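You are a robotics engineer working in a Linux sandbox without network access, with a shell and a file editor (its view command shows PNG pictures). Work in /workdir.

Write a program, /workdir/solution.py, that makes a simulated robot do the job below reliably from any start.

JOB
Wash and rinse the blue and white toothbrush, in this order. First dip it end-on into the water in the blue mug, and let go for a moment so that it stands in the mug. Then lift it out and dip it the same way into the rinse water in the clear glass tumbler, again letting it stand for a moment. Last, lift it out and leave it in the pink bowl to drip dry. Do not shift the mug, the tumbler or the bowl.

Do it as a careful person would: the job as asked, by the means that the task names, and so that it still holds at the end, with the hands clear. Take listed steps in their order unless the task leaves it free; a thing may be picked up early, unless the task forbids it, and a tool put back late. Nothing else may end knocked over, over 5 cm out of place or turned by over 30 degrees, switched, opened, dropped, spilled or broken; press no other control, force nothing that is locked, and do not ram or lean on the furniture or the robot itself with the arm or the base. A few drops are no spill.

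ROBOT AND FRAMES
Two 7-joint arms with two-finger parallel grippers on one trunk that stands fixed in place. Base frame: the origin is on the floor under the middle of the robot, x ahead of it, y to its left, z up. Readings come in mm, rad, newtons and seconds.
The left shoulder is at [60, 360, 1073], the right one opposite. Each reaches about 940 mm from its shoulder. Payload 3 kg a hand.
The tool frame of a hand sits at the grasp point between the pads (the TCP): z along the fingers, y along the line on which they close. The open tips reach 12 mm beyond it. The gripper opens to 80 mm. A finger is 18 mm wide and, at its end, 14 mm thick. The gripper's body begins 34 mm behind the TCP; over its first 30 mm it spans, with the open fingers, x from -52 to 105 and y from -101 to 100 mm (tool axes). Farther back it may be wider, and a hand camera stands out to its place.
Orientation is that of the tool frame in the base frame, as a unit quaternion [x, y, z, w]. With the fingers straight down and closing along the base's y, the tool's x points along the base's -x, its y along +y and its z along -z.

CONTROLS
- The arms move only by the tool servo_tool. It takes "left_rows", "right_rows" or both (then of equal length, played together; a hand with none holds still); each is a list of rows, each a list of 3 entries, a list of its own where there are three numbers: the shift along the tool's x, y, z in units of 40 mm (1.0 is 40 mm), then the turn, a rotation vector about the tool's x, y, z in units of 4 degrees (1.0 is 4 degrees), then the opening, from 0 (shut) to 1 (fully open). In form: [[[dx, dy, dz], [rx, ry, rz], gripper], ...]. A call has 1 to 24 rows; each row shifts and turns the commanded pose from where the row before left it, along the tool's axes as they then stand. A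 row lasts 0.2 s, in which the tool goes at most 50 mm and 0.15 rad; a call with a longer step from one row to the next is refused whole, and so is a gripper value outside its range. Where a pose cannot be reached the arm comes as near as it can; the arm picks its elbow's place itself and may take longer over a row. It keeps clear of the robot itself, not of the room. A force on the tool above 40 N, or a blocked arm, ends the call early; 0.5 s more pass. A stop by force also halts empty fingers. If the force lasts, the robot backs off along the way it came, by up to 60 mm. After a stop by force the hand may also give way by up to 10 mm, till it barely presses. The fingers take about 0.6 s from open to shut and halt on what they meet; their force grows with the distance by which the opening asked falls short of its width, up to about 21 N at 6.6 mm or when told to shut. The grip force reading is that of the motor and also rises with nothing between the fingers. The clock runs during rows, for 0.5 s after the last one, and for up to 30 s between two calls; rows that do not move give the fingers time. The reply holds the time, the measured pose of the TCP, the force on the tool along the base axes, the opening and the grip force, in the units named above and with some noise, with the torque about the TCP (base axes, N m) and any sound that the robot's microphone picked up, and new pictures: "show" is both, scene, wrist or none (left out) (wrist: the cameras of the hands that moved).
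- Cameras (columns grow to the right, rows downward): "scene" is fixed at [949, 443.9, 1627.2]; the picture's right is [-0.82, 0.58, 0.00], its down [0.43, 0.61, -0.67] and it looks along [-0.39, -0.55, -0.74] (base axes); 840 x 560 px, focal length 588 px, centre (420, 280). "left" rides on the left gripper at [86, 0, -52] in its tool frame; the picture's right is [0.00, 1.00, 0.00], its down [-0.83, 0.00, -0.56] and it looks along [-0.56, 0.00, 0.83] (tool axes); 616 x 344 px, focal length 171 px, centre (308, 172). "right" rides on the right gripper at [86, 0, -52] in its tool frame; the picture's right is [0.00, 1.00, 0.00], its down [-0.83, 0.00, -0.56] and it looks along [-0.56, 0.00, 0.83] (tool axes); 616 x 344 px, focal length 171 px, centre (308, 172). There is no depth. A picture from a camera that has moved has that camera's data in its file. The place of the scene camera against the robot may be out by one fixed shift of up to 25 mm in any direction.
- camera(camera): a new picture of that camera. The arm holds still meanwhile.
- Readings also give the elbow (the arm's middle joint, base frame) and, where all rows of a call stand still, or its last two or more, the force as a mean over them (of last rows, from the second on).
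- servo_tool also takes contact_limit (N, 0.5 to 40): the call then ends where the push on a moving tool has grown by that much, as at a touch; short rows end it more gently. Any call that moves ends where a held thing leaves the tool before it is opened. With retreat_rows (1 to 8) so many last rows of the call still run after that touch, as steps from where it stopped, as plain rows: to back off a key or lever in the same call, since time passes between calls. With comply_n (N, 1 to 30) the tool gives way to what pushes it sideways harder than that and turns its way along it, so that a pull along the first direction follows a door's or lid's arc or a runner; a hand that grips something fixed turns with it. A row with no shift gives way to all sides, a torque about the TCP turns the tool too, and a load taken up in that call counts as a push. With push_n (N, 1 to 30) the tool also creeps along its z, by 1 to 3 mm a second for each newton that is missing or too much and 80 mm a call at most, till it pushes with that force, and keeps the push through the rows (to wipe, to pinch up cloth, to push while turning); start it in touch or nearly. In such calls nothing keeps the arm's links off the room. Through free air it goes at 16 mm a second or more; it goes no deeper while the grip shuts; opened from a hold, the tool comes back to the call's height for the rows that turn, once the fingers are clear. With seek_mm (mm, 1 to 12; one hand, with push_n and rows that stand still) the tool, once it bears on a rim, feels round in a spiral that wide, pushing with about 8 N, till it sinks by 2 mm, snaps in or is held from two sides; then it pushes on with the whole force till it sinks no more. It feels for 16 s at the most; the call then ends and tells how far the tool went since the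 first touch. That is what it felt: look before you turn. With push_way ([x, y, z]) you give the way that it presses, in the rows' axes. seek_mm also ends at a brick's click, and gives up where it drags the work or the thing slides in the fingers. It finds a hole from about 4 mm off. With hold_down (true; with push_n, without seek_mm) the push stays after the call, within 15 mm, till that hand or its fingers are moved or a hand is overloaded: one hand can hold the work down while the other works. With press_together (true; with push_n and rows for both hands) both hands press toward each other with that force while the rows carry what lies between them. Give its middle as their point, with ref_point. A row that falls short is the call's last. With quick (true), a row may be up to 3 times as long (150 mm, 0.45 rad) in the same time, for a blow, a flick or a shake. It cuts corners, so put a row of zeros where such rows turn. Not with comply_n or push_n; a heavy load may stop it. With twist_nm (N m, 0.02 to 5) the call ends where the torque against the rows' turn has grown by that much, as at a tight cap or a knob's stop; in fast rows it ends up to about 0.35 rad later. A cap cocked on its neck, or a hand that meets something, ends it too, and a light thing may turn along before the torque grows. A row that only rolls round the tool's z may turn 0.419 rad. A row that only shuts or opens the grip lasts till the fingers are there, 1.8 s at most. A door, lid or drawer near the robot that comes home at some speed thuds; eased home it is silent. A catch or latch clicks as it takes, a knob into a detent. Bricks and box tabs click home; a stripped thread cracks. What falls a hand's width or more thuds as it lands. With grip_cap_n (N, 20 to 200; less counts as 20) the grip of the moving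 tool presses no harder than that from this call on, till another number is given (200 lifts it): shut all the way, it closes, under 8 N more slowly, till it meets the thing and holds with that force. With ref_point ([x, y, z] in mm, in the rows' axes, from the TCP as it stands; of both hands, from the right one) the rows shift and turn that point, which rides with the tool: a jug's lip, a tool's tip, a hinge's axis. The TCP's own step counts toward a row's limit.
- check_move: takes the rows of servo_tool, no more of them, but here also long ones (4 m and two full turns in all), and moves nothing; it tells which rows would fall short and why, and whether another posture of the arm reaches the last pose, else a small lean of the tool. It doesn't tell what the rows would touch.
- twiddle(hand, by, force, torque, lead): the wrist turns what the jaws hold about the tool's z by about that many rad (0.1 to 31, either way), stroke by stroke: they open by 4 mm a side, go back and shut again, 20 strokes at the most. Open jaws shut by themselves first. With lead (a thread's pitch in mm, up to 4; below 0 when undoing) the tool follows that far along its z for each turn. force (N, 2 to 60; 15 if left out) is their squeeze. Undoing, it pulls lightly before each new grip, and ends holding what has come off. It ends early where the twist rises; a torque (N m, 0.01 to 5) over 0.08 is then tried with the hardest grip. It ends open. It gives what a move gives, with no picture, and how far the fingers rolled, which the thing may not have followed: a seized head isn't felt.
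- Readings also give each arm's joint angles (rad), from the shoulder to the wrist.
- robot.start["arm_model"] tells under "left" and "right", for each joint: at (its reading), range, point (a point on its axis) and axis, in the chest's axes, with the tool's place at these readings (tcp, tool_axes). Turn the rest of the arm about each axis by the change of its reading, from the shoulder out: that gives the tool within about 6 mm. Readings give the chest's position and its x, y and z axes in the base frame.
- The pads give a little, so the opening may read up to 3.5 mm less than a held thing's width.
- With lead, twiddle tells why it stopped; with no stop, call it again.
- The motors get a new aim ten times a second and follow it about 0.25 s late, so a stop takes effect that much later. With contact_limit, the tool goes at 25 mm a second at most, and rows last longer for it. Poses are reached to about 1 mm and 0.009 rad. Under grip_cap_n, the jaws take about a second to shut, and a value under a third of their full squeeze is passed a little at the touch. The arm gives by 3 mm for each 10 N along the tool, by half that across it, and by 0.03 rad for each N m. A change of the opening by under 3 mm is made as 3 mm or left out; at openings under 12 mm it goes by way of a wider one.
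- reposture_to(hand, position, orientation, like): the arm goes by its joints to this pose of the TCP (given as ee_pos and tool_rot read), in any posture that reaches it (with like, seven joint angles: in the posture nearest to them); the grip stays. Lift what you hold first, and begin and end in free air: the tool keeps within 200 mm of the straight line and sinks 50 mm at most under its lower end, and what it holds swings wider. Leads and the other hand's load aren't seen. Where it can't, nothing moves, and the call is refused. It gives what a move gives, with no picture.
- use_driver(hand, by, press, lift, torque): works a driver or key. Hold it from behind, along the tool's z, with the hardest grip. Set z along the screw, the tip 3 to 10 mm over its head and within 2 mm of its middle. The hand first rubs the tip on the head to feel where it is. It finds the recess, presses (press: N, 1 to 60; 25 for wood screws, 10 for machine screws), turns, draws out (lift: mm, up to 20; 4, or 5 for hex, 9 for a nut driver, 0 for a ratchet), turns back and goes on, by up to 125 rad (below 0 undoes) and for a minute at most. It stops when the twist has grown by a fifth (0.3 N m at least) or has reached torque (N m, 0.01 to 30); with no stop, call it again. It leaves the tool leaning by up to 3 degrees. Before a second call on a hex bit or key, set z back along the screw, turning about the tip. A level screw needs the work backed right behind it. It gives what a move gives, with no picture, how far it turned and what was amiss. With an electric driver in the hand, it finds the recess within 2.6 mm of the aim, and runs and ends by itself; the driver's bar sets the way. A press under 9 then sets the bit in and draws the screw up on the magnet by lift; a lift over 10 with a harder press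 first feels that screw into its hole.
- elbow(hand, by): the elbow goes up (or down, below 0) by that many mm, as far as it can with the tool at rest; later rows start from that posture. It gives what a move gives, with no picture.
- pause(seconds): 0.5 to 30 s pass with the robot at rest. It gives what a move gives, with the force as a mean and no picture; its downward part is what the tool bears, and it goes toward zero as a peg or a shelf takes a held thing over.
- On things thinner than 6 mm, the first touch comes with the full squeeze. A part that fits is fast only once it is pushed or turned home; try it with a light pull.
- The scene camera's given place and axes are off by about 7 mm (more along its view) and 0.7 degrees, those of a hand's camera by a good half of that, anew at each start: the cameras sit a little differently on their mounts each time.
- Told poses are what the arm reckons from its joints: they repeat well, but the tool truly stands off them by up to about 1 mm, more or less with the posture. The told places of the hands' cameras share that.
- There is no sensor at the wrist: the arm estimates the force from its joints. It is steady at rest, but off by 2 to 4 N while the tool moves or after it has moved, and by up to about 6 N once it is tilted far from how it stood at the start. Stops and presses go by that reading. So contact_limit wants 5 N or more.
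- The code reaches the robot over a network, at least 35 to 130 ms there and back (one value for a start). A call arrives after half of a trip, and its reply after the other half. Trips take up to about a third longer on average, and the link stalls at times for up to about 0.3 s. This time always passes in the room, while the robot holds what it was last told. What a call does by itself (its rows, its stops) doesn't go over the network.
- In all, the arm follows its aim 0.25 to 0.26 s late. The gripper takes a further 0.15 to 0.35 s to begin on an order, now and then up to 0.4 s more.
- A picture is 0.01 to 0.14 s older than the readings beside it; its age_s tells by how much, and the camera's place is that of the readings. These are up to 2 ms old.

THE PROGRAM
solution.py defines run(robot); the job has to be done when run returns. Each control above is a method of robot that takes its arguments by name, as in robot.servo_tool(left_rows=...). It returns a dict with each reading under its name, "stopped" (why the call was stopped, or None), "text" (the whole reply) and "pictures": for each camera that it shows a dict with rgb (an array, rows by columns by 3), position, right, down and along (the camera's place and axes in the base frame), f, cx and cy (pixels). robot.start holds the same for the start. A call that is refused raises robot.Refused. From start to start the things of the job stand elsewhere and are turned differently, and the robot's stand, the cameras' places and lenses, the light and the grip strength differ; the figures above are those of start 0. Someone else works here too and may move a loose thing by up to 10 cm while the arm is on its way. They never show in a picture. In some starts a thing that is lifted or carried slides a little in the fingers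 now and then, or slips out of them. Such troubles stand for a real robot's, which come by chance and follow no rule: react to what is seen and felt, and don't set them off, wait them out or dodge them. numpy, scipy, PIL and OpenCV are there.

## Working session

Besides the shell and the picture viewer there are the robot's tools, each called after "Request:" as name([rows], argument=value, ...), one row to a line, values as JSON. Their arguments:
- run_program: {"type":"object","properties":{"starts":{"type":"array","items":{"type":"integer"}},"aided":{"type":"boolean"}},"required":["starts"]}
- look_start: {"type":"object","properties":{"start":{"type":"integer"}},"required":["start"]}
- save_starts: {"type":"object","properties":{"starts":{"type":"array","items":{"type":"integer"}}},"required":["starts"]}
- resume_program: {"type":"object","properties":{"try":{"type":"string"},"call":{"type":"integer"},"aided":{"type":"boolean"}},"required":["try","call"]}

Start 0 reads:
clock: 0.0
left_ee_pos: [509.4, 236.1, 1254.9]
left_tool_rot: [0.0, 1.0, 0.0, 0.0]
left_contact_force: [0.0, 0.0, 0.0]
left_torque: [0.0, 0.0, 0.0]
left_gripper_width: 80.1
left_grasp_force: 0.0
left_joint angles: [0.103, -0.288, 0.14, 1.906, 0.04, 1.52, 0.236]
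left_elbow: [47.0, 350.0, 1399.0]
right_ee_pos: [483.3, -203.3, 1235.3]
right_tool_rot: [-0.002, 1.0, -0.002, -0.001]
right_contact_force: [0.0, 0.0, 0.0]
right_torque: [0.0, 0.0, 0.0]
right_gripper_width: 80.1
right_grasp_force: 0.1
right_joint angles: [0.164, -0.342, 0.157, 2.005, 0.051, 1.475, 0.305]
right_elbow: [28.8, -352.1, 1398.1]
chest position: [0.1, 0.1, 1073.0]
chest axes: [[1.0, 0.0004, 0.0], [-0.0004, 1.0, 0.0], [0.0, 0.0, 1.0]]
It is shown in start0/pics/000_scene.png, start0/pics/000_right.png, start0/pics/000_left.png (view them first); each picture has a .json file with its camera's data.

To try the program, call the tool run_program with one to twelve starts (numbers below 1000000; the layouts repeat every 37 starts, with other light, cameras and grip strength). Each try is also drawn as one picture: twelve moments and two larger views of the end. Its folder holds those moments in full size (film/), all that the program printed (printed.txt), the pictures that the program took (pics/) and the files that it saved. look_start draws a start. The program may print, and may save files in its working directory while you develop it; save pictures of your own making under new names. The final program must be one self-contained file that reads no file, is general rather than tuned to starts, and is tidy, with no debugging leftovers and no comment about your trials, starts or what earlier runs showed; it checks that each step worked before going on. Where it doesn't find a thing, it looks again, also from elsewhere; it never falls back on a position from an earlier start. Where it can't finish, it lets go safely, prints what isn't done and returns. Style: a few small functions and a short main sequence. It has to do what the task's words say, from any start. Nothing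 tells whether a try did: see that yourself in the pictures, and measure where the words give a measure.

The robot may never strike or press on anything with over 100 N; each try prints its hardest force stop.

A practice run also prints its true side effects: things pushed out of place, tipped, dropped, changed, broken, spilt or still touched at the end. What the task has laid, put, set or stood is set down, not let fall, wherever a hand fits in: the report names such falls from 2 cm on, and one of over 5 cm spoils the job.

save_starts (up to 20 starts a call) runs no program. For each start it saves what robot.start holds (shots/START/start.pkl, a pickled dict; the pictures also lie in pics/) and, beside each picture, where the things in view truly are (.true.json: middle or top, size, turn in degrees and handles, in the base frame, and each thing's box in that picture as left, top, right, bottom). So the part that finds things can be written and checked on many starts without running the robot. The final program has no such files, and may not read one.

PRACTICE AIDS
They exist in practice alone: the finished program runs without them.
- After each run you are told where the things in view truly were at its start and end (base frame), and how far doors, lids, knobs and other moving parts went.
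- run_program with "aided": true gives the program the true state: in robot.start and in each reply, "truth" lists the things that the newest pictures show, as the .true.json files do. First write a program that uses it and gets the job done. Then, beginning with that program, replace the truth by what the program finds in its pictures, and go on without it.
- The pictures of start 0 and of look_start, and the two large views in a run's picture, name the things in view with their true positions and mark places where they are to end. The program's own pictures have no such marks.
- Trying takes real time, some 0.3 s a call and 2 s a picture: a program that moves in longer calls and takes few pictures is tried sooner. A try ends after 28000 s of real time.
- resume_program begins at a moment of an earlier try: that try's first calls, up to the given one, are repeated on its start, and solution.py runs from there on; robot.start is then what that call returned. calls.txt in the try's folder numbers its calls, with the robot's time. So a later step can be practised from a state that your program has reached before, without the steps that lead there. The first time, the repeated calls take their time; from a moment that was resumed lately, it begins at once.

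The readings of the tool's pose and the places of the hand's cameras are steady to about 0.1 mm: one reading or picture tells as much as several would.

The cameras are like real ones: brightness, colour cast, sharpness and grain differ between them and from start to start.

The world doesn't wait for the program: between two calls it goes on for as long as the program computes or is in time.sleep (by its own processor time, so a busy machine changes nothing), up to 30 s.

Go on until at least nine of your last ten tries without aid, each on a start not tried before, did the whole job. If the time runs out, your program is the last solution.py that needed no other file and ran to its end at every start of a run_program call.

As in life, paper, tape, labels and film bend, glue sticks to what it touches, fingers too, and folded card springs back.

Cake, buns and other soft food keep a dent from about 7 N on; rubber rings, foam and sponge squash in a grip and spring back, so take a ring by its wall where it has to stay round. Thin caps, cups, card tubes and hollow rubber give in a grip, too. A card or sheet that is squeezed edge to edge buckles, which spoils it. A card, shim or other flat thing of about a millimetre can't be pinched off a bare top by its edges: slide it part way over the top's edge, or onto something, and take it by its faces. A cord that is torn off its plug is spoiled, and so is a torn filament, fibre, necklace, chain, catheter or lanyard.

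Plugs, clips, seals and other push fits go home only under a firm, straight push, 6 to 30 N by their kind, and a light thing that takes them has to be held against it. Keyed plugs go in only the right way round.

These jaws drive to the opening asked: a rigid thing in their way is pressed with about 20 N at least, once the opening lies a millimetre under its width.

```bash
cd /workdir; ls -laR . | head -50; cat start0/pics/*.json
```

```text
.:
total 16
drwxr-xr-x  4 agent agent 4096 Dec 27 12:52 .
drwxr-xr-x 22 root  root  4096 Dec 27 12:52 ..
drwxr-xr-x  2 agent agent 4096 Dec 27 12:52 pics
drwxr-xr-x  3 agent agent 4096 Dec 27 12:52 start0

./pics:
total 8
drwxr-xr-x 2 agent agent 4096 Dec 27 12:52 .
drwxr-xr-x 4 agent agent 4096 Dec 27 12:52 ..

./start0:
total 12
drwxr-xr-x 3 agent agent 4096 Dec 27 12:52 .
drwxr-xr-x 4 agent agent 4096 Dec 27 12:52 ..
drwxr-xr-x 2 agent agent 4096 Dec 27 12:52 pics

./start0/pics:
total 1352
drwxr-xr-x 2 agent agent   4096 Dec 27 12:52 .
drwxr-xr-x 3 agent agent   4096 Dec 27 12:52 ..
-rw-r--r-- 1 agent agent    194 Jan  1  1970 000_left.json
-rw-r--r-- 1 agent agent 364781 Jan  1  1970 000_left.png
-rw-r--r-- 1 agent agent    196 Jan  1  1970 000_right.json
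-rw-r--r-- 1 agent agent 307151 Jan  1  1970 000_right.png
-rw-r--r-- 1 agent agent    196 Jan  1  1970 000_scene.json
-rw-r--r-- 1 agent agent 685963 Jan  1  1970 000_scene.png
{"position": [423.8, 235.7, 1307.5], "right": [-0.0011, 1.0, -0.001], "down": [0.8275, 0.0015, 0.5615], "along": [0.5615, -0.0002, -0.8275], "f": 171.0, "cx": 308.0, "cy": 172.0, "age_s": 0.029}{"position": [396.3, -203.4, 1287.8], "right": [-0.0035, 1.0, -0.0042], "down": [0.8282, 0.0053, 0.5603], "along": [0.5604, -0.0014, -0.8282], "f": 171.0, "cx": 308.0, "cy": 172.0, "age_s": 0.033}{"position": [949.0, 443.9, 1627.2], "right": [-0.8178, 0.5755, 0.0], "down": [0.4263, 0.6057, -0.6718], "along": [-0.3867, -0.5494, -0.7407], "f": 587.5, "cx": 420.0, "cy": 280.0, "age_s": 0.095}
```

View /workdir/start0/pics/000_scene.png

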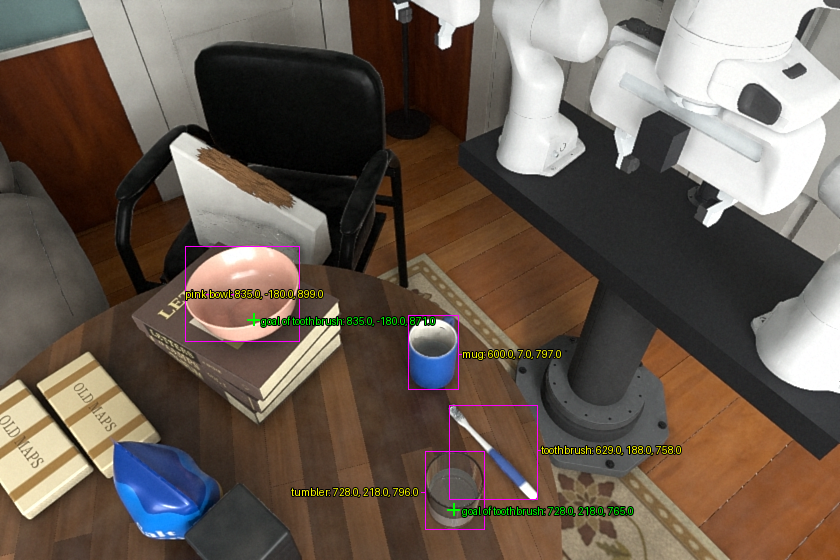

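View /workdir/start0/pics/000_right.png

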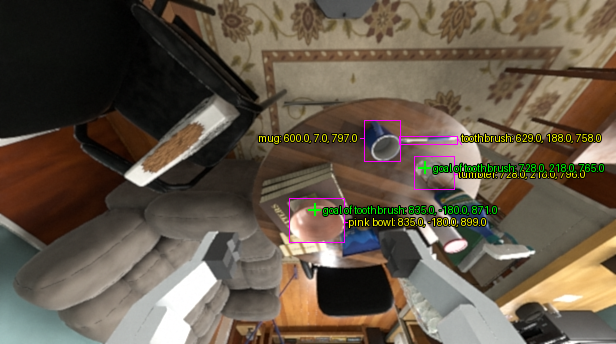

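View /workdir/start0/pics/000_left.png

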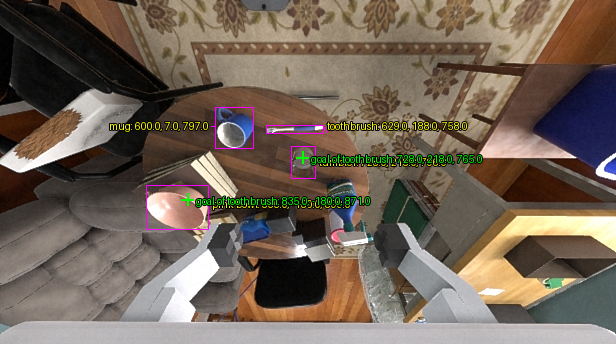

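Request:
save_starts(starts=[0,1,2,3,4,5,6,7,8,9,10,11,12,13,14,15,16,17,18,19])

```text
shots/0: start.pkl, pics/000_scene.true.json, pics/000_right.true.json, pics/000_left.true.json
shots/1: start.pkl, pics/000_scene.true.json, pics/000_right.true.json, pics/000_left.true.json
shots/2: start.pkl, pics/000_scene.true.json, pics/000_right.true.json, pics/000_left.true.json
shots/3: start.pkl, pics/000_scene.true.json, pics/000_right.true.json, pics/000_left.true.json
shots/4: start.pkl, pics/000_scene.true.json, pics/000_right.true.json, pics/000_left.true.json
shots/5: start.pkl, pics/000_scene.true.json, pics/000_right.true.json, pics/000_left.true.json
shots/6: start.pkl, pics/000_scene.true.json, pics/000_right.true.json, pics/000_left.true.json
shots/7: start.pkl, pics/000_scene.true.json, pics/000_right.true.json, pics/000_left.true.json
shots/8: start.pkl, pics/000_scene.true.json, pics/000_right.true.json, pics/000_left.true.json
shots/9: start.pkl, pics/000_scene.true.json, pics/000_right.true.json, pics/000_left.true.json
shots/10: start.pkl, pics/000_scene.true.json, pics/000_right.true.json, pics/000_left.true.json
shots/11: start.pkl, pics/000_scene.true.json, pics/000_right.true.json, pics/000_left.true.json
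shots/12: start.pkl, pics/000_scene.true.json, pics/000_right.true.json, pics/000_left.true.json
shots/13: start.pkl, pics/000_scene.true.json, pics/000_right.true.json, pics/000_left.true.json
shots/14: start.pkl, pics/000_scene.true.json, pics/000_right.true.json, pics/000_left.true.json
shots/15: start.pkl, pics/000_scene.true.json, pics/000_right.true.json, pics/000_left.true.json
shots/16: start.pkl, pics/000_scene.true.json, pics/000_right.true.json, pics/000_left.true.json
shots/17: start.pkl, pics/000_scene.true.json, pics/000_right.true.json, pics/000_left.true.json
shots/18: start.pkl, pics/000_scene.true.json, pics/000_right.true.json, pics/000_left.true.json
shots/19: start.pkl, pics/000_scene.true.json, pics/000_right.true.json, pics/000_left.true.json
```

```bash
cd /workdir; ls -R shots | head -40; nproc; free -g; python3 -c "import cv2, scipy, numpy, sys; print(cv2.__version__, scipy.__version__, numpy.__version__, sys.version)"; pip list 2>/dev/null
```

```text
shots:
0
1
10
11
12
13
14
15
16
17
18
19
2
3
4
5
6
7
8
9

shots/0:
pics
start.pkl

shots/0/pics:
000_left.json
000_left.png
000_left.true.json
000_right.json
000_right.png
000_right.true.json
000_scene.json
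000_scene.png
000_scene.true.json

shots/1:
pics
start.pkl
2
               total        used        free      shared  buff/cache   available
Mem:               3           0           3           0           0           3
Swap:              0           0           0
4.12.0 1.16.1 2.3.5 3.13.15 (main, Aug  5 2026, 12:25:43) [GCC 15.3.0]
```

```bash
cd /workdir; cat shots/0/pics/000_scene.true.json; echo; cat shots/0/pics/000_left.true.json; echo; python3 -c "
import pickle
d=pickle.load(open('shots/0/start.pkl','rb'))
for k,v in d.items():
    if k=='pictures':
        for c,p in v.items(): print(c,{a:(b if a!='rgb' else b.shape) for a,b in p.items()})
    else: print(k,v)
"
```

```text
{"time_s": 0.0, "things": [{"name": "toothbrush", "centre": [629.0, 188.0, 758.0], "size": [190.0, 15.0, 17.0], "yaw": -86.0, "tilt": 0, "foot_top_z": [750.0, 767.0], "handles": [[626.0, 226.0, 754.0]], "box": [449, 405, 537, 499]}, {"name": "mug", "centre": [600.0, 7.0, 797.0], "size": [116.0, 78.0, 95.0], "yaw": -152.0, "tilt": 0, "foot_top_z": [750.0, 845.0], "handles": [[553.0, -19.0, 805.0]], "box": [408, 315, 458, 389]}, {"name": "tumbler", "centre": [728.0, 218.0, 796.0], "size": [80.0, 78.0, 92.0], "yaw": 171.0, "tilt": 0, "foot_top_z": [750.0, 842.0], "box": [425, 451, 484, 529]}, {"name": "pink bowl", "centre": [835.0, -180.0, 899.0], "size": [170.0, 166.0, 76.0], "yaw": 90.0, "tilt": 0, "foot_top_z": [861.0, 937.0], "box": [185, 246, 299, 341]}]}
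{"time_s": 0.0, "things": [{"name": "toothbrush", "centre": [629.0, 188.0, 758.0], "size": [190.0, 15.0, 17.0], "yaw": -86.0, "tilt": 0, "foot_top_z": [750.0, 767.0], "handles": [[626.0, 226.0, 754.0]], "box": [266, 125, 323, 133]}, {"name": "mug", "centre": [600.0, 7.0, 797.0], "size": [116.0, 78.0, 95.0], "yaw": -152.0, "tilt": 0, "foot_top_z": [750.0, 845.0], "handles": [[553.0, -19.0, 805.0]], "box": [215, 107, 253, 148]}, {"name": "tumbler", "centre": [728.0, 218.0, 796.0], "size": [80.0, 78.0, 92.0], "yaw": 171.0, "tilt": 0, "foot_top_z": [750.0, 842.0], "box": [291, 146, 315, 178]}, {"name": "pink bowl", "centre": [835.0, -180.0, 899.0], "size": [170.0, 166.0, 76.0], "yaw": 90.0, "tilt": 0, "foot_top_z": [861.0, 937.0], "box": [146, 185, 208, 229]}]}
stopped None
text clock: 0.0
left_ee_pos: [509.4, 236.1, 1254.9]
left_tool_rot: [0.0, 1.0, 0.0, 0.0]
left_contact_force: [0.0, 0.0, 0.0]
left_torque: [0.0, 0.0, 0.0]
left_gripper_width: 80.1
left_grasp_force: 0.0
left_joint angles: [0.103, -0.288, 0.14, 1.906, 0.04, 1.52, 0.236]
left_elbow: [47.0, 350.0, 1399.0]
right_ee_pos: [483.3, -203.3, 1235.3]
right_tool_rot: [-0.002, 1.0, -0.002, -0.001]
right_contact_force: [0.0, 0.0, 0.0]
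right_torque: [0.0, 0.0, 0.0]
right_gripper_width: 80.1
right_grasp_force: 0.1
right_joint angles: [0.164, -0.342, 0.157, 2.005, 0.051, 1.475, 0.305]
right_elbow: [28.8, -352.1, 1398.1]
chest position: [0.1, 0.1, 1073.0]
chest axes: [[1.0, 0.0004, 0.0], [-0.0004, 1.0, 0.0], [0.0, 0.0, 1.0]]
clock 0.0
left_ee_pos [509.4, 236.1, 1254.9]
left_tool_rot [0.0, 1.0, 0.0, 0.0]
left_contact_force [0.0, 0.0, 0.0]
left_torque [0.0, 0.0, 0.0]
left_gripper_width 80.1
left_grasp_force 0.0
left_joint angles [0.103, -0.288, 0.14, 1.906, 0.04, 1.52, 0.236]
left_elbow [47.0, 350.0, 1399.0]
right_ee_pos [483.3, -203.3, 1235.3]
right_tool_rot [-0.002, 1.0, -0.002, -0.001]
right_contact_force [0.0, 0.0, 0.0]
right_torque [0.0, 0.0, 0.0]
right_gripper_width 80.1
right_grasp_force 0.1
right_joint angles [0.164, -0.342, 0.157, 2.005, 0.051, 1.475, 0.305]
right_elbow [28.8, -352.1, 1398.1]
chest position [0.1, 0.1, 1073.0]
chest axes [[1.0, 0.0004, 0.0], [-0.0004, 1.0, 0.0], [0.0, 0.0, 1.0]]
scene {'position': array([ 949. ,  443.9, 1627.2]), 'right': array([-0.8178,  0.5755,  0.    ]), 'down': array([ 0.4263,  0.6057, -0.6718]), 'along': array([-0.3867, -0.5494, -0.7407]), 'f': 587.5, 'cx': 420.0, 'cy': 280.0, 'age_s': 0.095, 'rgb': (560, 840, 3)}
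right {'position': array([ 396.3, -203.4, 1287.8]), 'right': array([-0.0035,  1.    , -0.0042]), 'down': array([0.8282, 0.0053, 0.5603]), 'along': array([ 0.5604, -0.0014, -0.8282]), 'f': 171.0, 'cx': 308.0, 'cy': 172.0, 'age_s': 0.033, 'rgb': (344, 616, 3)}
left {'position': array([ 423.8,  235.7, 1307.5]), 'right': array([-0.0011,  1.    , -0.001 ]), 'down': array([0.8275, 0.0015, 0.5615]), 'along': array([ 5.615e-01, -2.000e-04, -8.275e-01]), 'f': 171.0, 'cx': 308.0, 'cy': 172.0, 'age_s': 0.029, 'rgb': (344, 616, 3)}
arm_model {'left': {'at': [0.10332, -0.28746, 0.13963, 1.90642, 0.03927, 1.52001, 0.23544], 'range': [[-2.86234, 2.86234], [-1.72788, 1.72788], [-2.86234, 2.86234], [0.10472, 3.03687], [-2.86234, 2.86234], [-0.57596, 3.12414], [-3.64774, 2.07694]], 'point': [[60.0, 360.0, 0.0], [60.0, 360.0, 0.0], [-29.1, 369.2, 303.0], [47.6, 349.7, 326.2], [423.9, 256.2, 389.0], [423.9, 256.2, 389.0], [509.4, 235.7, 282.0]], 'axis': [[0.0, 0.0, -1.0], [0.1032, 0.9947, 0.0], [0.282, -0.0293, -0.959], [0.2349, 0.9712, 0.0394], [-0.9712, 0.2328, 0.0508], [0.2332, 0.9724, 0.0002], [0.0001, -0.0002, 1.0]], 'slides': [False, False, False, False, False, False, False], 'tcp': [509.4, 235.7, 182.0], 'tool_axes': [[-1.0, -0.0001, 0.0001], [-0.0001, 1.0, 0.0002], [-0.0001, 0.0002, -1.0]]}, 'right': {'at': [0.16476, -0.34174, 0.15725, 2.00608, 0.05027, 1.47568, 0.30543], 'range': [[-2.86234, 2.86234], [-1.72788, 1.72788], [-2.86234, 2.86234], [0.10472, 3.03687], [-2.86234, 2.86234], [-0.57596, 3.12414], [-3.64774, 2.07694]], 'point': [[60.0, -360.0, 0.0], [60.0, -360.0, 0.0], [-44.5, -377.4, 297.7], [29.1, -352.0, 325.0], [399.7, -229.6, 369.7], [399.7, -229.6, 369.7], [483.4, -203.3, 262.5]], 'axis': [[0.0, 0.0, 1.0], [-0.164, 0.9865, 0.0], [-0.3306, -0.055, 0.9422], [-0.3075, 0.9501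, -0.0525], [0.9485, 0.3016, -0.0971], [-0.3033, 0.9529, -0.0026], [-0.0013, -0.0031, -1.0]], 'slides': [False, False, False, False, False, False, False], 'tcp': [483.2, -203.6, 162.5], 'tool_axes': [[-1.0, -0.0027, 0.0013], [-0.0027, 1.0, -0.0031], [-0.0013, -0.0031, -1.0]]}}
```

Request:
save_starts(starts=[20,21,22,23,24,25,26,27,28,29,30,31,32,33,34,35,36,37,38,39])

```text
shots/20: start.pkl, pics/000_scene.true.json, pics/000_right.true.json, pics/000_left.true.json
shots/21: start.pkl, pics/000_scene.true.json, pics/000_right.true.json, pics/000_left.true.json
shots/22: start.pkl, pics/000_scene.true.json, pics/000_right.true.json, pics/000_left.true.json
shots/23: start.pkl, pics/000_scene.true.json, pics/000_right.true.json, pics/000_left.true.json
shots/24: start.pkl, pics/000_scene.true.json, pics/000_right.true.json, pics/000_left.true.json
shots/25: start.pkl, pics/000_scene.true.json, pics/000_right.true.json, pics/000_left.true.json
shots/26: start.pkl, pics/000_scene.true.json, pics/000_right.true.json, pics/000_left.true.json
shots/27: start.pkl, pics/000_scene.true.json, pics/000_right.true.json, pics/000_left.true.json
shots/28: start.pkl, pics/000_scene.true.json, pics/000_right.true.json, pics/000_left.true.json
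shots/29: start.pkl, pics/000_scene.true.json, pics/000_right.true.json, pics/000_left.true.json
shots/30: start.pkl, pics/000_scene.true.json, pics/000_right.true.json, pics/000_left.true.json
shots/31: start.pkl, pics/000_scene.true.json, pics/000_right.true.json, pics/000_left.true.json
shots/32: start.pkl, pics/000_scene.true.json, pics/000_right.true.json, pics/000_left.true.json
shots/33: start.pkl, pics/000_scene.true.json, pics/000_right.true.json, pics/000_left.true.json
shots/34: start.pkl, pics/000_scene.true.json, pics/000_right.true.json, pics/000_left.true.json
shots/35: start.pkl, pics/000_scene.true.json, pics/000_right.true.json, pics/000_left.true.json
shots/36: start.pkl, pics/000_scene.true.json, pics/000_right.true.json, pics/000_left.true.json
shots/37: start.pkl, pics/000_scene.true.json, pics/000_right.true.json, pics/000_left.true.json
shots/38: start.pkl, pics/000_scene.true.json, pics/000_right.true.json, pics/000_left.true.json
shots/39: start.pkl, pics/000_scene.true.json, pics/000_right.true.json, pics/000_left.true.json
```

```bash
cd /workdir; mkdir -p dev; cat > dev/common.py <<'E'
import pickle, json, numpy as np, cv2
def load(s):
    return pickle.load(open(f'/workdir/shots/{s}/start.pkl','rb'))
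def truth(s):
    T={}
    for c in ('left','right','scene'):
        for t in json.load(open(f'/workdir/shots/{s}/pics/000_{c}.true.json'))['things']:
            T[t['name']]=t
    return T
E
cd dev; python3 -c "
from common import *
for s in range(40):
    T=truth(s); d=load(s)
    print(s, 'chest',d['chest position'], 'L',d['left_ee_pos'],'R',d['right_ee_pos'], 'cam',d['scene']['position'], d['scene']['f'], d['left']['f'], d['right']['f'])
    for n,t in T.items(): print('    ',n,t['centre'],t['size'],t['yaw'],t['tilt'],t['foot_top_z'],t.get('handles'))
"
python3 -c "
from common import *
for k in range(0,40,8):
    ims=[]
    for s in range(k,k+8):
        im=load(s)['scene']['rgb'].copy()
        cv2.putText(im,str(s),(10,40),0,1.4,(255,255,0),3)
        ims.append(cv2.resize(im,(630,420),interpolation=cv2.INTER_AREA))
    ims.append(np.zeros_like(ims[0]))
    M=np.vstack([np.hstack(ims[i:i+3]) for i in (0,3,6)])
    cv2.imwrite(f'/workdir/dev/m{k}.jpg',M[...,::-1],[cv2.IMWRITE_JPEG_QUALITY,92])
"
```

```text
Traceback (most recent call last):
  File "<string>", line 5, in <module>
    print(s, 'chest',d['chest position'], 'L',d['left_ee_pos'],'R',d['right_ee_pos'], 'cam',d['scene']['position'], d['scene']['f'], d['left']['f'], d['right']['f'])
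                                                                                            ~^^^^^^^^^
KeyError: 'scene'
Traceback (most recent call last):
  File "<string>", line 6, in <module>
    im=load(s)['scene']['rgb'].copy()
       ~~~~~~~^^^^^^^^^
KeyError: 'scene'
```

```bash
cd /workdir/dev; sed -i "s/\]\['rgb'\]/]['rgb']/" common.py; python3 -c "
from common import *
for s in range(40):
    T=truth(s); d=load(s); P=d['pictures']
    print(s, 'ch',d['chest position'][2], 'L',d['left_ee_pos'], 'cam',P['scene']['position'], P['scene']['f'], P['left']['f'], P['right']['f'])
    print('   ',' | '.join(f\"{n[:5]} {[int(x) for x in t['centre']]} {t['yaw']:.0f}\" for n,t in T.items()))
import collections
S=collections.defaultdict(set)
for s in range(40):
    for n,t in truth(s).items(): S[n].add((tuple(t['size']),t['tilt'],tuple(t['foot_top_z'])))
for n in S: print(n,S[n])
"
python3 -c "
from common import *
for k in range(0,40,8):
    ims=[]
    for s in range(k,k+8):
        im=load(s)['pictures']['scene']['rgb'].copy()
        cv2.putText(im,str(s),(10,40),0,1.4,(255,255,0),3)
        ims.append(cv2.resize(im,(630,420),interpolation=cv2.INTER_AREA))
    ims.append(np.zeros_like(ims[0]))
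    M=np.vstack([np.hstack(ims[i:i+3]) for i in (0,3,6)])
    cv2.imwrite(f'/workdir/dev/m{k}.jpg',M[...,::-1],[cv2.IMWRITE_JPEG_QUALITY,92])
"
```

```text
0 ch 1073.0 L [509.4, 236.1, 1254.9] cam [ 949.   443.9 1627.2] 587.5 171.0 171.0
    tooth [629, 188, 758] -86 | mug [600, 7, 797] -152 | tumbl [728, 218, 796] 171 | pink  [835, -180, 899] 90
1 ch 1073.1 L [631.4, 235.6, 1173.5] cam [1311.7 -350.6 1473.4] 769.1 171.0 171.0Traceback (most recent call last):
  File "<string>", line 6, in <module>
    print('   ',' | '.join(f"{n[:5]} {[int(x) for x in t['centre']]} {t['yaw']:.0f}" for n,t in T.items()))
                ~~~~~~~~~~^^^^^^^^^^^^^^^^^^^^^^^^^^^^^^^^^^^^^^^^^^^^^^^^^^^^^^^^^^^^^^^^^^^^^^^^^^^^^^^^
  File "<string>", line 6, in <genexpr>
    print('   ',' | '.join(f"{n[:5]} {[int(x) for x in t['centre']]} {t['yaw']:.0f}" for n,t in T.items()))
                                                                      ~^^^^^^^
KeyError: 'yaw'
```

```bash
cd /workdir/dev; python3 -c "
from common import *
for s in range(40):
    T=truth(s); d=load(s); P=d['pictures']
    print(s, 'ch',d['chest position'][2], 'L',[int(x) for x in d['left_ee_pos']], 'cam',P['scene']['position'].astype(int), P['scene']['f'], P['left']['f'], P['right']['f'])
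    print('   ',' | '.join(f\"{n[:5]} {[int(x) for x in t['centre']]} {t.get('yaw')}\" for n,t in sorted(T.items())))
import collections
S=collections.defaultdict(set)
for s in range(40):
    for n,t in truth(s).items(): S[n].add((tuple(t['size']),t['tilt'],tuple(t['foot_top_z'])))
for n in S: print(n,S[n])
"

```

```text
0 ch 1073.0 L [509, 236, 1254] cam [ 949  443 1627] 587.5 171.0 171.0
    mug [600, 7, 797] -152.0 | pink  [835, -180, 899] 90.0 | tooth [629, 188, 758] -86.0 | tumbl [728, 218, 796] 171.0
1 ch 1073.1 L [631, 235, 1173] cam [1311 -350 1473] 769.1 171.0 171.0
    black [625, 295, 807] -165.0 | blue  [745, 350, 822] -158.0 | dial  [464, 445, 888] None | lid [385, 315, 891] -160.0 | light [555, 450, 787] -160.0 | mug [578, -43, 797] -161.0 | pink  [930, 135, 899] 180.0 | spray [385, 170, 885] 20.0 | spray [351, 157, 975] None | tooth [744, -128, 758] 119.0 | tumbl [399, 55, 796] 82.0 | wipes [385, 315, 821] -160.0
2 ch 1073.0 L [631, 279, 1244] cam [1044  565 1440] 613.3 171.0 171.0
    mug [834, 80, 797] -120.0 | pink  [835, -180, 899] 90.0 | spray [857, 400, 975] None | tooth [647, 21, 758] 15.0 | tumbl [728, 222, 796] 64.0
3 ch 1073.1 L [473, 210, 1148] cam [ 831 -763 1417] 673.8 171.0 171.0
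    mug [860, 5, 797] 86.0 | pink  [835, -280, 899] 90.0 | spray [857, 299, 975] None | tooth [628, 7, 758] -61.0 | tumbl [717, 209, 796] 149.0
4 ch 1073.0 L [581, 258, 1229] cam [ 862 -462 1684] 483.1 171.0 171.0
    mug [578, -42, 797] -84.0 | pink  [835, -230, 899] 90.0 | spray [857, 350, 975] None | tooth [798, 4, 758] 71.0 | tumbl [605, 137, 796] 20.0
5 ch 1073.0 L [604, 231, 1173] cam [1339 -217 1402] 686.6 171.0 171.0
    mug [826, 59, 797] -54.0 | pink  [835, -230, 899] 90.0 | spray [870, 315, 885] -70.0 | spray [857, 350, 975] None | tooth [649, 80, 758] -125.0 | tumbl [864, 194, 796] -9.0
6 ch 1072.9 L [597, 348, 1225] cam [1182  332 1592] 514.0 171.0 171.0
    black [625, 295, 807] -165.0 | blue  [745, 350, 822] -158.0 | dial  [465, 443, 806] -158.0 | dial  [464, 445, 888] None | lid [385, 315, 891] -160.0 | mug [709, 152, 797] 71.0 | pink  [930, 135, 899] 180.0 | tooth [744, -122, 758] -106.0 | tumbl [442, 49, 796] 108.0
7 ch 1072.8 L [526, 267, 1245] cam [1311  431 1928] 733.3 171.0 171.0
    black [625, 295, 807] -165.0 | dial  [464, 445, 888] None | lid [385, 315, 891] -160.0 | mug [582, 33, 797] -91.0 | pink  [930, 135, 899] 180.0 | spray [385, 170, 885] 20.0 | tooth [783, -114, 758] 71.0 | tumbl [447, 61, 796] -2.0
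8 ch 1073.1 L [537, 184, 1238] cam [ 996  344 1604] 730.9 171.0 171.0
    book [850, -266, 805] 111.0 | mug [833, -8, 797] -117.0 | pink  [835, -230, 899] 90.0 | spray [857, 349, 975] None | tooth [582, -1, 758] -84.0 | tumbl [755, 126, 796] 161.0
9 ch 1073.2 L [596, 267, 1249] cam [ 910  651 1490] 548.6 171.0 171.0
    book [850, -262, 842] 114.0 | mug [660, 4, 797] 76.0 | pink  [835, -230, 899] 90.0 | spray [857, 349, 975] None | tooth [656, 234, 758] -88.0 | tumbl [754, 283, 796] -67.0
10 ch 1072.9 L [631, 217, 1173] cam [1139  -91 1647] 655.7 171.0 171.0
    mug [864, 147, 797] -74.0 | pink  [835, -230, 899] 90.0 | spray [870, 315, 885] -70.0 | spray [857, 349, 975] None | tooth [617, -28, 758] 23.0 | tumbl [690, 126, 796] -121.0
11 ch 1073.0 L [569, 166, 1230] cam [ 870  370 1674] 546.9 171.0 171.0
    mug [848, 20, 797] 52.0 | pink  [835, -230, 899] 90.0 | spray [857, 349, 975] None | tooth [599, -138, 758] 176.0 | tumbl [834, 180, 796] 74.0
12 ch 1073.0 L [581, 328, 1202] cam [ 655  684 1521] 599.1 171.0 171.0
    mug [634, 187, 797] 92.0 | pink  [835, -180, 899] 90.0 | spray [857, 399, 975] None | tooth [628, -32, 758] -60.0 | tumbl [850, 220, 796] -69.0
13 ch 1073.0 L [472, 293, 1174] cam [ 807 1343 1872] 769.3 171.0 171.0
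    book [850, -266, 805] 111.0 | mug [814, 134, 797] 26.0 | pink  [835, -230, 899] 90.0 | spray [857, 350, 975] None | tooth [599, 113, 758] -60.0 | tumbl [749, 274, 796] -13.0
14 ch 1073.0 L [493, 181, 1163] cam [ 963 -443 1637] 521.3 171.0 171.0
    mug [873, 89, 797] -89.0 | pink  [835, -230, 899] 90.0 | spray [857, 350, 975] None | tooth [667, -39, 758] -161.0 | tumbl [691, 237, 796] -104.0
15 ch 1072.9 L [547, 231, 1169] cam [1310 -223 1444] 698.4 171.0 171.0
    book [850, -262, 842] 114.0 | mug [680, 189, 797] -73.0 | pink  [835, -230, 899] 90.0 | spray [857, 349, 975] None | tooth [588, 26, 758] -96.0 | tumbl [775, 57, 796] -97.0
16 ch 1073.0 L [499, 170, 1178] cam [ 952  441 1537] 586.0 171.0 171.0
    mug [819, 94, 797] 79.0 | pink  [835, -230, 899] 90.0 | spray [857, 349, 975] None | tooth [589, -119, 758] -62.0 | tumbl [620, 121, 796] -43.0
17 ch 1072.9 L [600, 253, 1185] cam [1181  -18 1655] 744.0 171.0 171.0
    mug [839, 18, 797] 149.0 | pink  [835, -230, 899] 90.0 | spray [870, 315, 885] -70.0 | spray [857, 350, 975] None | tooth [659, 4, 758] 163.0 | tumbl [745, 263, 796] -173.0
18 ch 1073.2 L [562, 198, 1239] cam [ 242 -606 1408] 763.9 171.0 171.0
    book [850, -266, 805] 111.0 | mug [640, -119, 797] -93.0 | pink  [835, -230, 899] 90.0 | spray [857, 350, 975] None | tooth [654, 98, 758] -91.0 | tumbl [769, 128, 796] 102.0
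19 ch 1072.9 L [596, 193, 1232] cam [1206 -180 1581] 615.1 171.0 171.0
    mug [841, 60, 797] 125.0 | pink  [835, -180, 899] 90.0 | spray [857, 399, 975] None | tooth [615, -124, 758] -126.0 | tumbl [670, 280, 796] -16.0
20 ch 1073.0 L [547, 212, 1189] cam [ 350 -959 1587] 769.3 171.0 171.0
    mug [756, 69, 797] -95.0 | pink  [835, -180, 899] 90.0 | spray [857, 400, 975] None | tooth [611, -45, 758] 85.0 | tumbl [746, 271, 796] -98.0
21 ch 1073.0 L [634, 216, 1162] cam [ 929 -590 1567] 538.9 171.0 171.0
    mug [835, -19, 797] 34.0 | pink  [835, -280, 899] 90.0 | spray [870, 265, 885] -70.0 | spray [857, 299, 975] None | tooth [709, 117, 758] 90.0 | tumbl [800, 110, 796] 90.0
22 ch 1073.1 L [578, 223, 1218] cam [ 880  576 1468] 615.4 171.0 171.0
    book [850, -316, 805] 111.0 | mug [765, 13, 797] -89.0 | pink  [835, -280, 899] 90.0 | spray [857, 300, 975] None | tooth [618, -148, 758] 83.0 | tumbl [705, 151, 796] 146.0
23 ch 1072.7 L [533, 201, 1228] cam [ 417  686 1421] 572.0 171.0 171.0
    book [850, -262, 842] 114.0 | mug [796, 129, 797] -151.0 | pink  [835, -230, 899] 90.0 | spray [857, 349, 975] None | tooth [621, 17, 758] 110.0 | tumbl [702, 256, 796] -17.0
24 ch 1073.0 L [528, 339, 1257] cam [1097  156 1727] 465.1 171.0 171.0
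    dial  [464, 445, 888] None | lid [385, 315, 891] -160.0 | mug [673, 145, 797] 101.0 | pink  [930, 135, 899] 180.0 | tooth [774, -113, 758] -112.0 | tumbl [375, 53, 796] -161.0
25 ch 1073.0 L [593, 247, 1208] cam [ 997 -623 1456] 566.1 171.0 171.0
    mug [845, 122, 797] -81.0 | pink  [835, -230, 899] 90.0 | spray [857, 349, 975] None | tooth [610, -137, 758] 77.0 | tumbl [686, 166, 796] -77.0
26 ch 1072.9 L [598, 172, 1207] cam [ 877  490 1529] 593.8 171.0 171.0
    mug [638, -183, 797] -79.0 | pink  [835, -280, 899] 90.0 | spray [857, 299, 975] None | tooth [582, 73, 758] 90.0 | tumbl [677, 116, 796] 59.0
27 ch 1073.0 L [593, 235, 1251] cam [1208  316 1468] 560.8 171.0 171.0
    mug [726, 17, 797] -175.0 | pink  [835, -180, 899] 90.0 | spray [857, 400, 975] None | tooth [618, 2, 758] -106.0 | tumbl [864, 183, 796] 48.0
28 ch 1073.1 L [569, 355, 1217] cam [ 927 -542 1527] 509.1 171.0 171.0
    mug [833, 55, 797] 107.0 | pink  [835, -180, 899] 90.0 | spray [857, 400, 975] None | tooth [671, 271, 758] 47.0 | tumbl [696, 83, 796] -63.0
29 ch 1073.1 L [608, 213, 1170] cam [ 947 -446 1644] 518.9 171.0 171.0
    mug [849, 25, 797] -30.0 | pink  [835, -230, 899] 90.0 | spray [870, 315, 885] -70.0 | spray [857, 349, 975] None | tooth [678, -1, 758] 122.0 | tumbl [637, 192, 796] -105.0
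30 ch 1073.1 L [583, 228, 1249] cam [ 911  583 1505] 613.1 171.0 171.0
    mug [877, 87, 797] 98.0 | pink  [835, -230, 899] 90.0 | spray [857, 349, 975] None | tooth [607, 144, 758] 95.0 | tumbl [691, 221, 796] 18.0
31 ch 1073.0 L [452, 299, 1248] cam [1217 -408 1433] 547.5 171.0 171.0
    mug [641, -55, 797] -91.0 | pink  [835, -180, 899] 90.0 | tooth [682, 189, 758] -178.0 | tumbl [690, 278, 796] 13.0
32 ch 1072.9 L [529, 320, 1229] cam [ 747  834 1423] 554.9 171.0 171.0
    book [850, -212, 842] 114.0 | mug [843, 193, 797] 109.0 | pink  [835, -180, 899] 90.0 | spray [857, 400, 975] None | tooth [591, -58, 758] -147.0 | tumbl [750, 372, 796] 67.0
33 ch 1073.2 L [629, 187, 1218] cam [ 896 -914 1729] 769.3 171.0 171.0
    mug [799, 63, 797] -77.0 | pink  [835, -230, 899] 90.0 | spray [857, 349, 975] None | tooth [668, -142, 758] 97.0 | tumbl [642, 150, 796] -79.0
34 ch 1073.2 L [564, 298, 1176] cam [1197   77 1632] 690.7 171.0 171.0
    mug [820, -12, 797] 138.0 | pink  [835, -230, 899] 90.0 | spray [857, 349, 975] None | tooth [618, 104, 758] 105.0 | tumbl [657, 258, 796] -1.0
35 ch 1072.8 L [514, 165, 1221] cam [1159  101 1640] 691.0 171.0 171.0
    mug [649, -186, 797] -90.0 | pink  [835, -230, 899] 90.0 | tooth [698, 229, 758] 162.0 | tumbl [823, -27, 796] -22.0
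36 ch 1073.0 L [567, 147, 1164] cam [ 877 -667 1539] 577.3 171.0 171.0
    mug [584, -130, 797] 164.0 | pink  [835, -280, 899] 90.0 | spray [857, 300, 975] None | tooth [634, 21, 758] 25.0 | tumbl [719, 218, 796] 111.0
37 ch 1072.9 L [449, 274, 1183] cam [ 868 -421 1663] 495.0 171.0 171.0
    mug [600, 6, 797] -152.0 | pink  [835, -180, 899] 90.0 | tooth [629, 188, 758] -86.0 | tumbl [728, 218, 796] 171.0
38 ch 1073.0 L [583, 265, 1182] cam [1338 -234 1461] 739.4 171.0 171.0
    black [625, 295, 807] -165.0 | blue  [745, 350, 822] -158.0 | dial  [465, 443, 806] -158.0 | dial  [464, 445, 888] None | lid [385, 315, 891] -160.0 | light [555, 450, 787] -160.0 | mug [578, -43, 797] -161.0 | pink  [930, 135, 899] 180.0 | spray [385, 170, 885] 20.0 | spray [351, 157, 975] None | tooth [744, -128, 758] 119.0 | tumbl [399, 55, 796] 82.0 | wipes [385, 315, 821] -160.0
39 ch 1073.3 L [523, 246, 1160] cam [1114  -38 1664] 721.2 171.0 171.0
    book [850, -216, 805] 111.0 | mug [834, 79, 797] -120.0 | pink  [835, -180, 899] 90.0 | spray [857, 399, 975] None | tooth [647, 21, 758] 15.0 | tumbl [728, 222, 796] 64.0Traceback (most recent call last):
  File "<string>", line 10, in <module>
    for n,t in truth(s).items(): S[n].add((tuple(t['size']),t['tilt'],tuple(t['foot_top_z'])))
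                                                 ~^^^^^^^^
KeyError: 'size'
```

View /workdir/dev/m0.jpg

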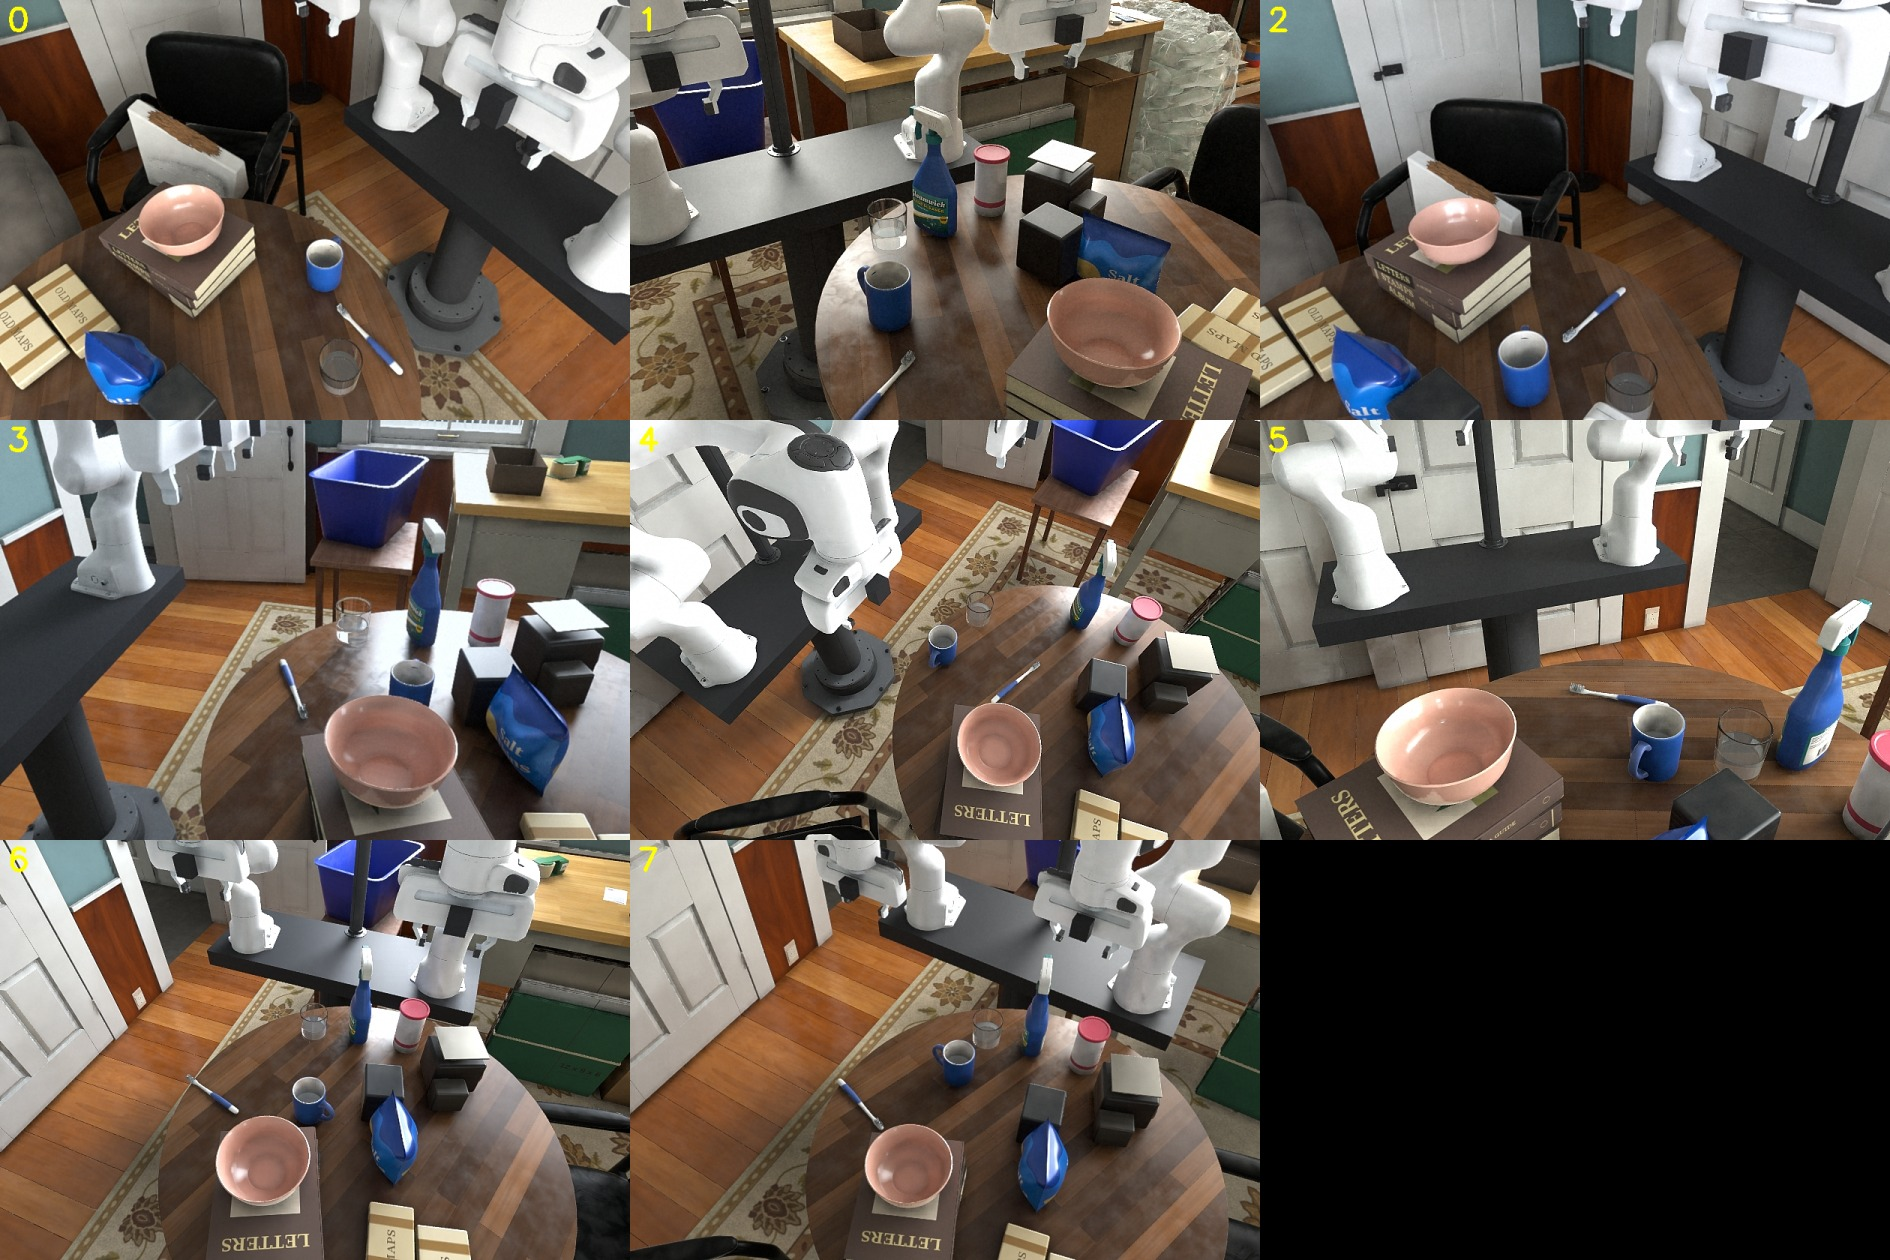

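```bash
cd /workdir/dev; python3 -c "
from common import *
import collections
S=collections.defaultdict(set)
for s in range(40):
    for n,t in truth(s).items():
        if 'size' in t: S[n].add((tuple(t['size']),t.get('tilt'),tuple(t['foot_top_z'])))
for n in S: print(n,S[n])
print(truth(1))
print([ (s,truth(s)['toothbrush']['handles'],truth(s)['toothbrush']['centre'],truth(s)['toothbrush']['yaw']) for s in range(5)])
"

```

```text
toothbrush {((190.0, 15.0, 17.0), 0, (750.0, 767.0))}
mug {((116.0, 78.0, 95.0), 0, (750.0, 845.0))}
tumbler {((80.0, 78.0, 92.0), 0, (750.0, 842.0))}
pink bowl {((170.0, 166.0, 76.0), 0, (861.0, 937.0))}
black tea tin {((100.0, 90.0, 115.0), 0, (750.0, 865.0))}
lid {((80.0, 80.0, 10.0), 0, (886.0, 896.0))}
blue cracker bag {((140.0, 104.0, 145.0), 0, (750.0, 895.0))}
spray bottle {((111.0, 58.0, 270.0), 0, (750.0, 1020.0))}
wipes canister {((72.0, 72.0, 142.0), 0, (750.0, 892.0))}
light meter {((50.0, 80.0, 75.0), 0, (750.0, 825.0))}
dial postal scale {((112.0, 125.0, 112.0), 0, (750.0, 862.0))}
book {((270.0, 200.0, 37.0), 0, (824.0, 861.0)), ((270.0, 200.0, 37.0), 0, (787.0, 824.0))}
{'toothbrush': {'name': 'toothbrush', 'centre': [744.0, -128.0, 758.0], 'size': [190.0, 15.0, 17.0], 'yaw': 119.0, 'tilt': 0, 'foot_top_z': [750.0, 767.0], 'handles': [[762.0, -161.0, 754.0]], 'box': [294, 467, 380, 560]}, 'mug': {'name': 'mug', 'centre': [578.0, -43.0, 797.0], 'size': [116.0, 78.0, 95.0], 'yaw': -161.0, 'tilt': 0, 'foot_top_z': [750.0, 845.0], 'handles': [[528.0, -61.0, 805.0]], 'box': [303, 348, 376, 442]}, 'tumbler': {'name': 'tumbler', 'centre': [399.0, 55.0, 796.0], 'size': [80.0, 78.0, 92.0], 'yaw': 82.0, 'tilt': 0, 'foot_top_z': [750.0, 842.0], 'box': [316, 264, 370, 340]}, 'pink bowl': {'name': 'pink bowl', 'centre': [930.0, 135.0, 899.0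], 'size': [170.0, 166.0, 76.0], 'yaw': 180.0, 'tilt': 0, 'foot_top_z': [861.0, 937.0], 'box': [556, 371, 736, 517]}, 'spray bottle trigger': {'name': 'spray bottle trigger', 'centre': [351.0, 157.0, 975.0], 'handles': [[344.0, 155.0, 970.0]], 'moves': 'turns', 'axis': [0.34, -0.94, 0.0], 'pivot': [354.0, 159.0, 998.0], 'now': -0.0, 'shut_open': [0.0, 20.0], 'box': [380, 161, 390, 187]}, 'black tea tin': {'name': 'black tea tin', 'centre': [625.0, 295.0, 807.0], 'size': [100.0, 90.0, 115.0], 'yaw': -165.0, 'tilt': 0, 'foot_top_z': [750.0, 865.0], 'box': [515, 270, 604, 383]}, 'lid': {'name': 'lid', 'centre': [385.0, 315.0, 891.0], 'size': [80.0, 80.0, 10.0], 'yaw': -160.0, 'tilt': 0, 'foot_top_z': [886.0, 896.0], 'box': [458, 192, 507, 219]}, 'blue cracker bag': {'name': 'blue cracker bag', 'centre': [745.0, 350.0, 822.0], 'size': [140.0, 104.0, 145.0], 'yaw': -158.0, 'tilt': 0, 'foot_top_z': [750.0, 895.0], 'box': [592, 283, 721, 393]}, 'dial scale pan': {'name': 'dial scale pan', 'centre': [464.0, 445.0, 888.0], 'moves': 'slides', 'axis': [0.0, 0.0, -1.0], 'now': -0.0, 'shut_open': [-2.0, 20.0], 'box': [530, 186, 622, 231]}, 'spray bottle': {'name': 'spray bottle', 'centre': [385.0, 170.0, 885.0], 'size': [111.0, 58.0, 270.0], 'yaw': 20.0, 'tilt': 0, 'foot_top_z': [750.0, 1020.0], 'box': [373, 141, 437, 316]}, 'wipes canister': {'name': 'wipes canister', 'centre': [385.0, 315.0, 821.0], 'size': [72.0, 72.0, 142.0], 'yaw': -160.0, 'tilt': 0, 'foot_top_z': [750.0, 892.0], 'box': [458, 213, 504, 289]}, 'light meter': {'name': 'light meter', 'centre': [555.0, 450.0, 787.0], 'size': [50.0, 80.0, 75.0], 'yaw': -160.0, 'tilt': 0, 'foot_top_z': [750.0, 825.0], 'box': [585, 252, 636, 291]}}
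[(0, [[626.0, 226.0, 754.0]], [629.0, 188.0, 758.0], -86.0), (1, [[762.0, -161.0, 754.0]], [744.0, -128.0, 758.0], 119.0), (2, [[610.0, 11.0, 754.0]], [647.0, 21.0, 758.0], 15.0), (3, [[610.0, 40.0, 754.0]], [628.0, 7.0, 758.0], -61.0), (4, [[786.0, -32.0, 754.0]], [798.0, 4.0, 758.0], 71.0)]
```

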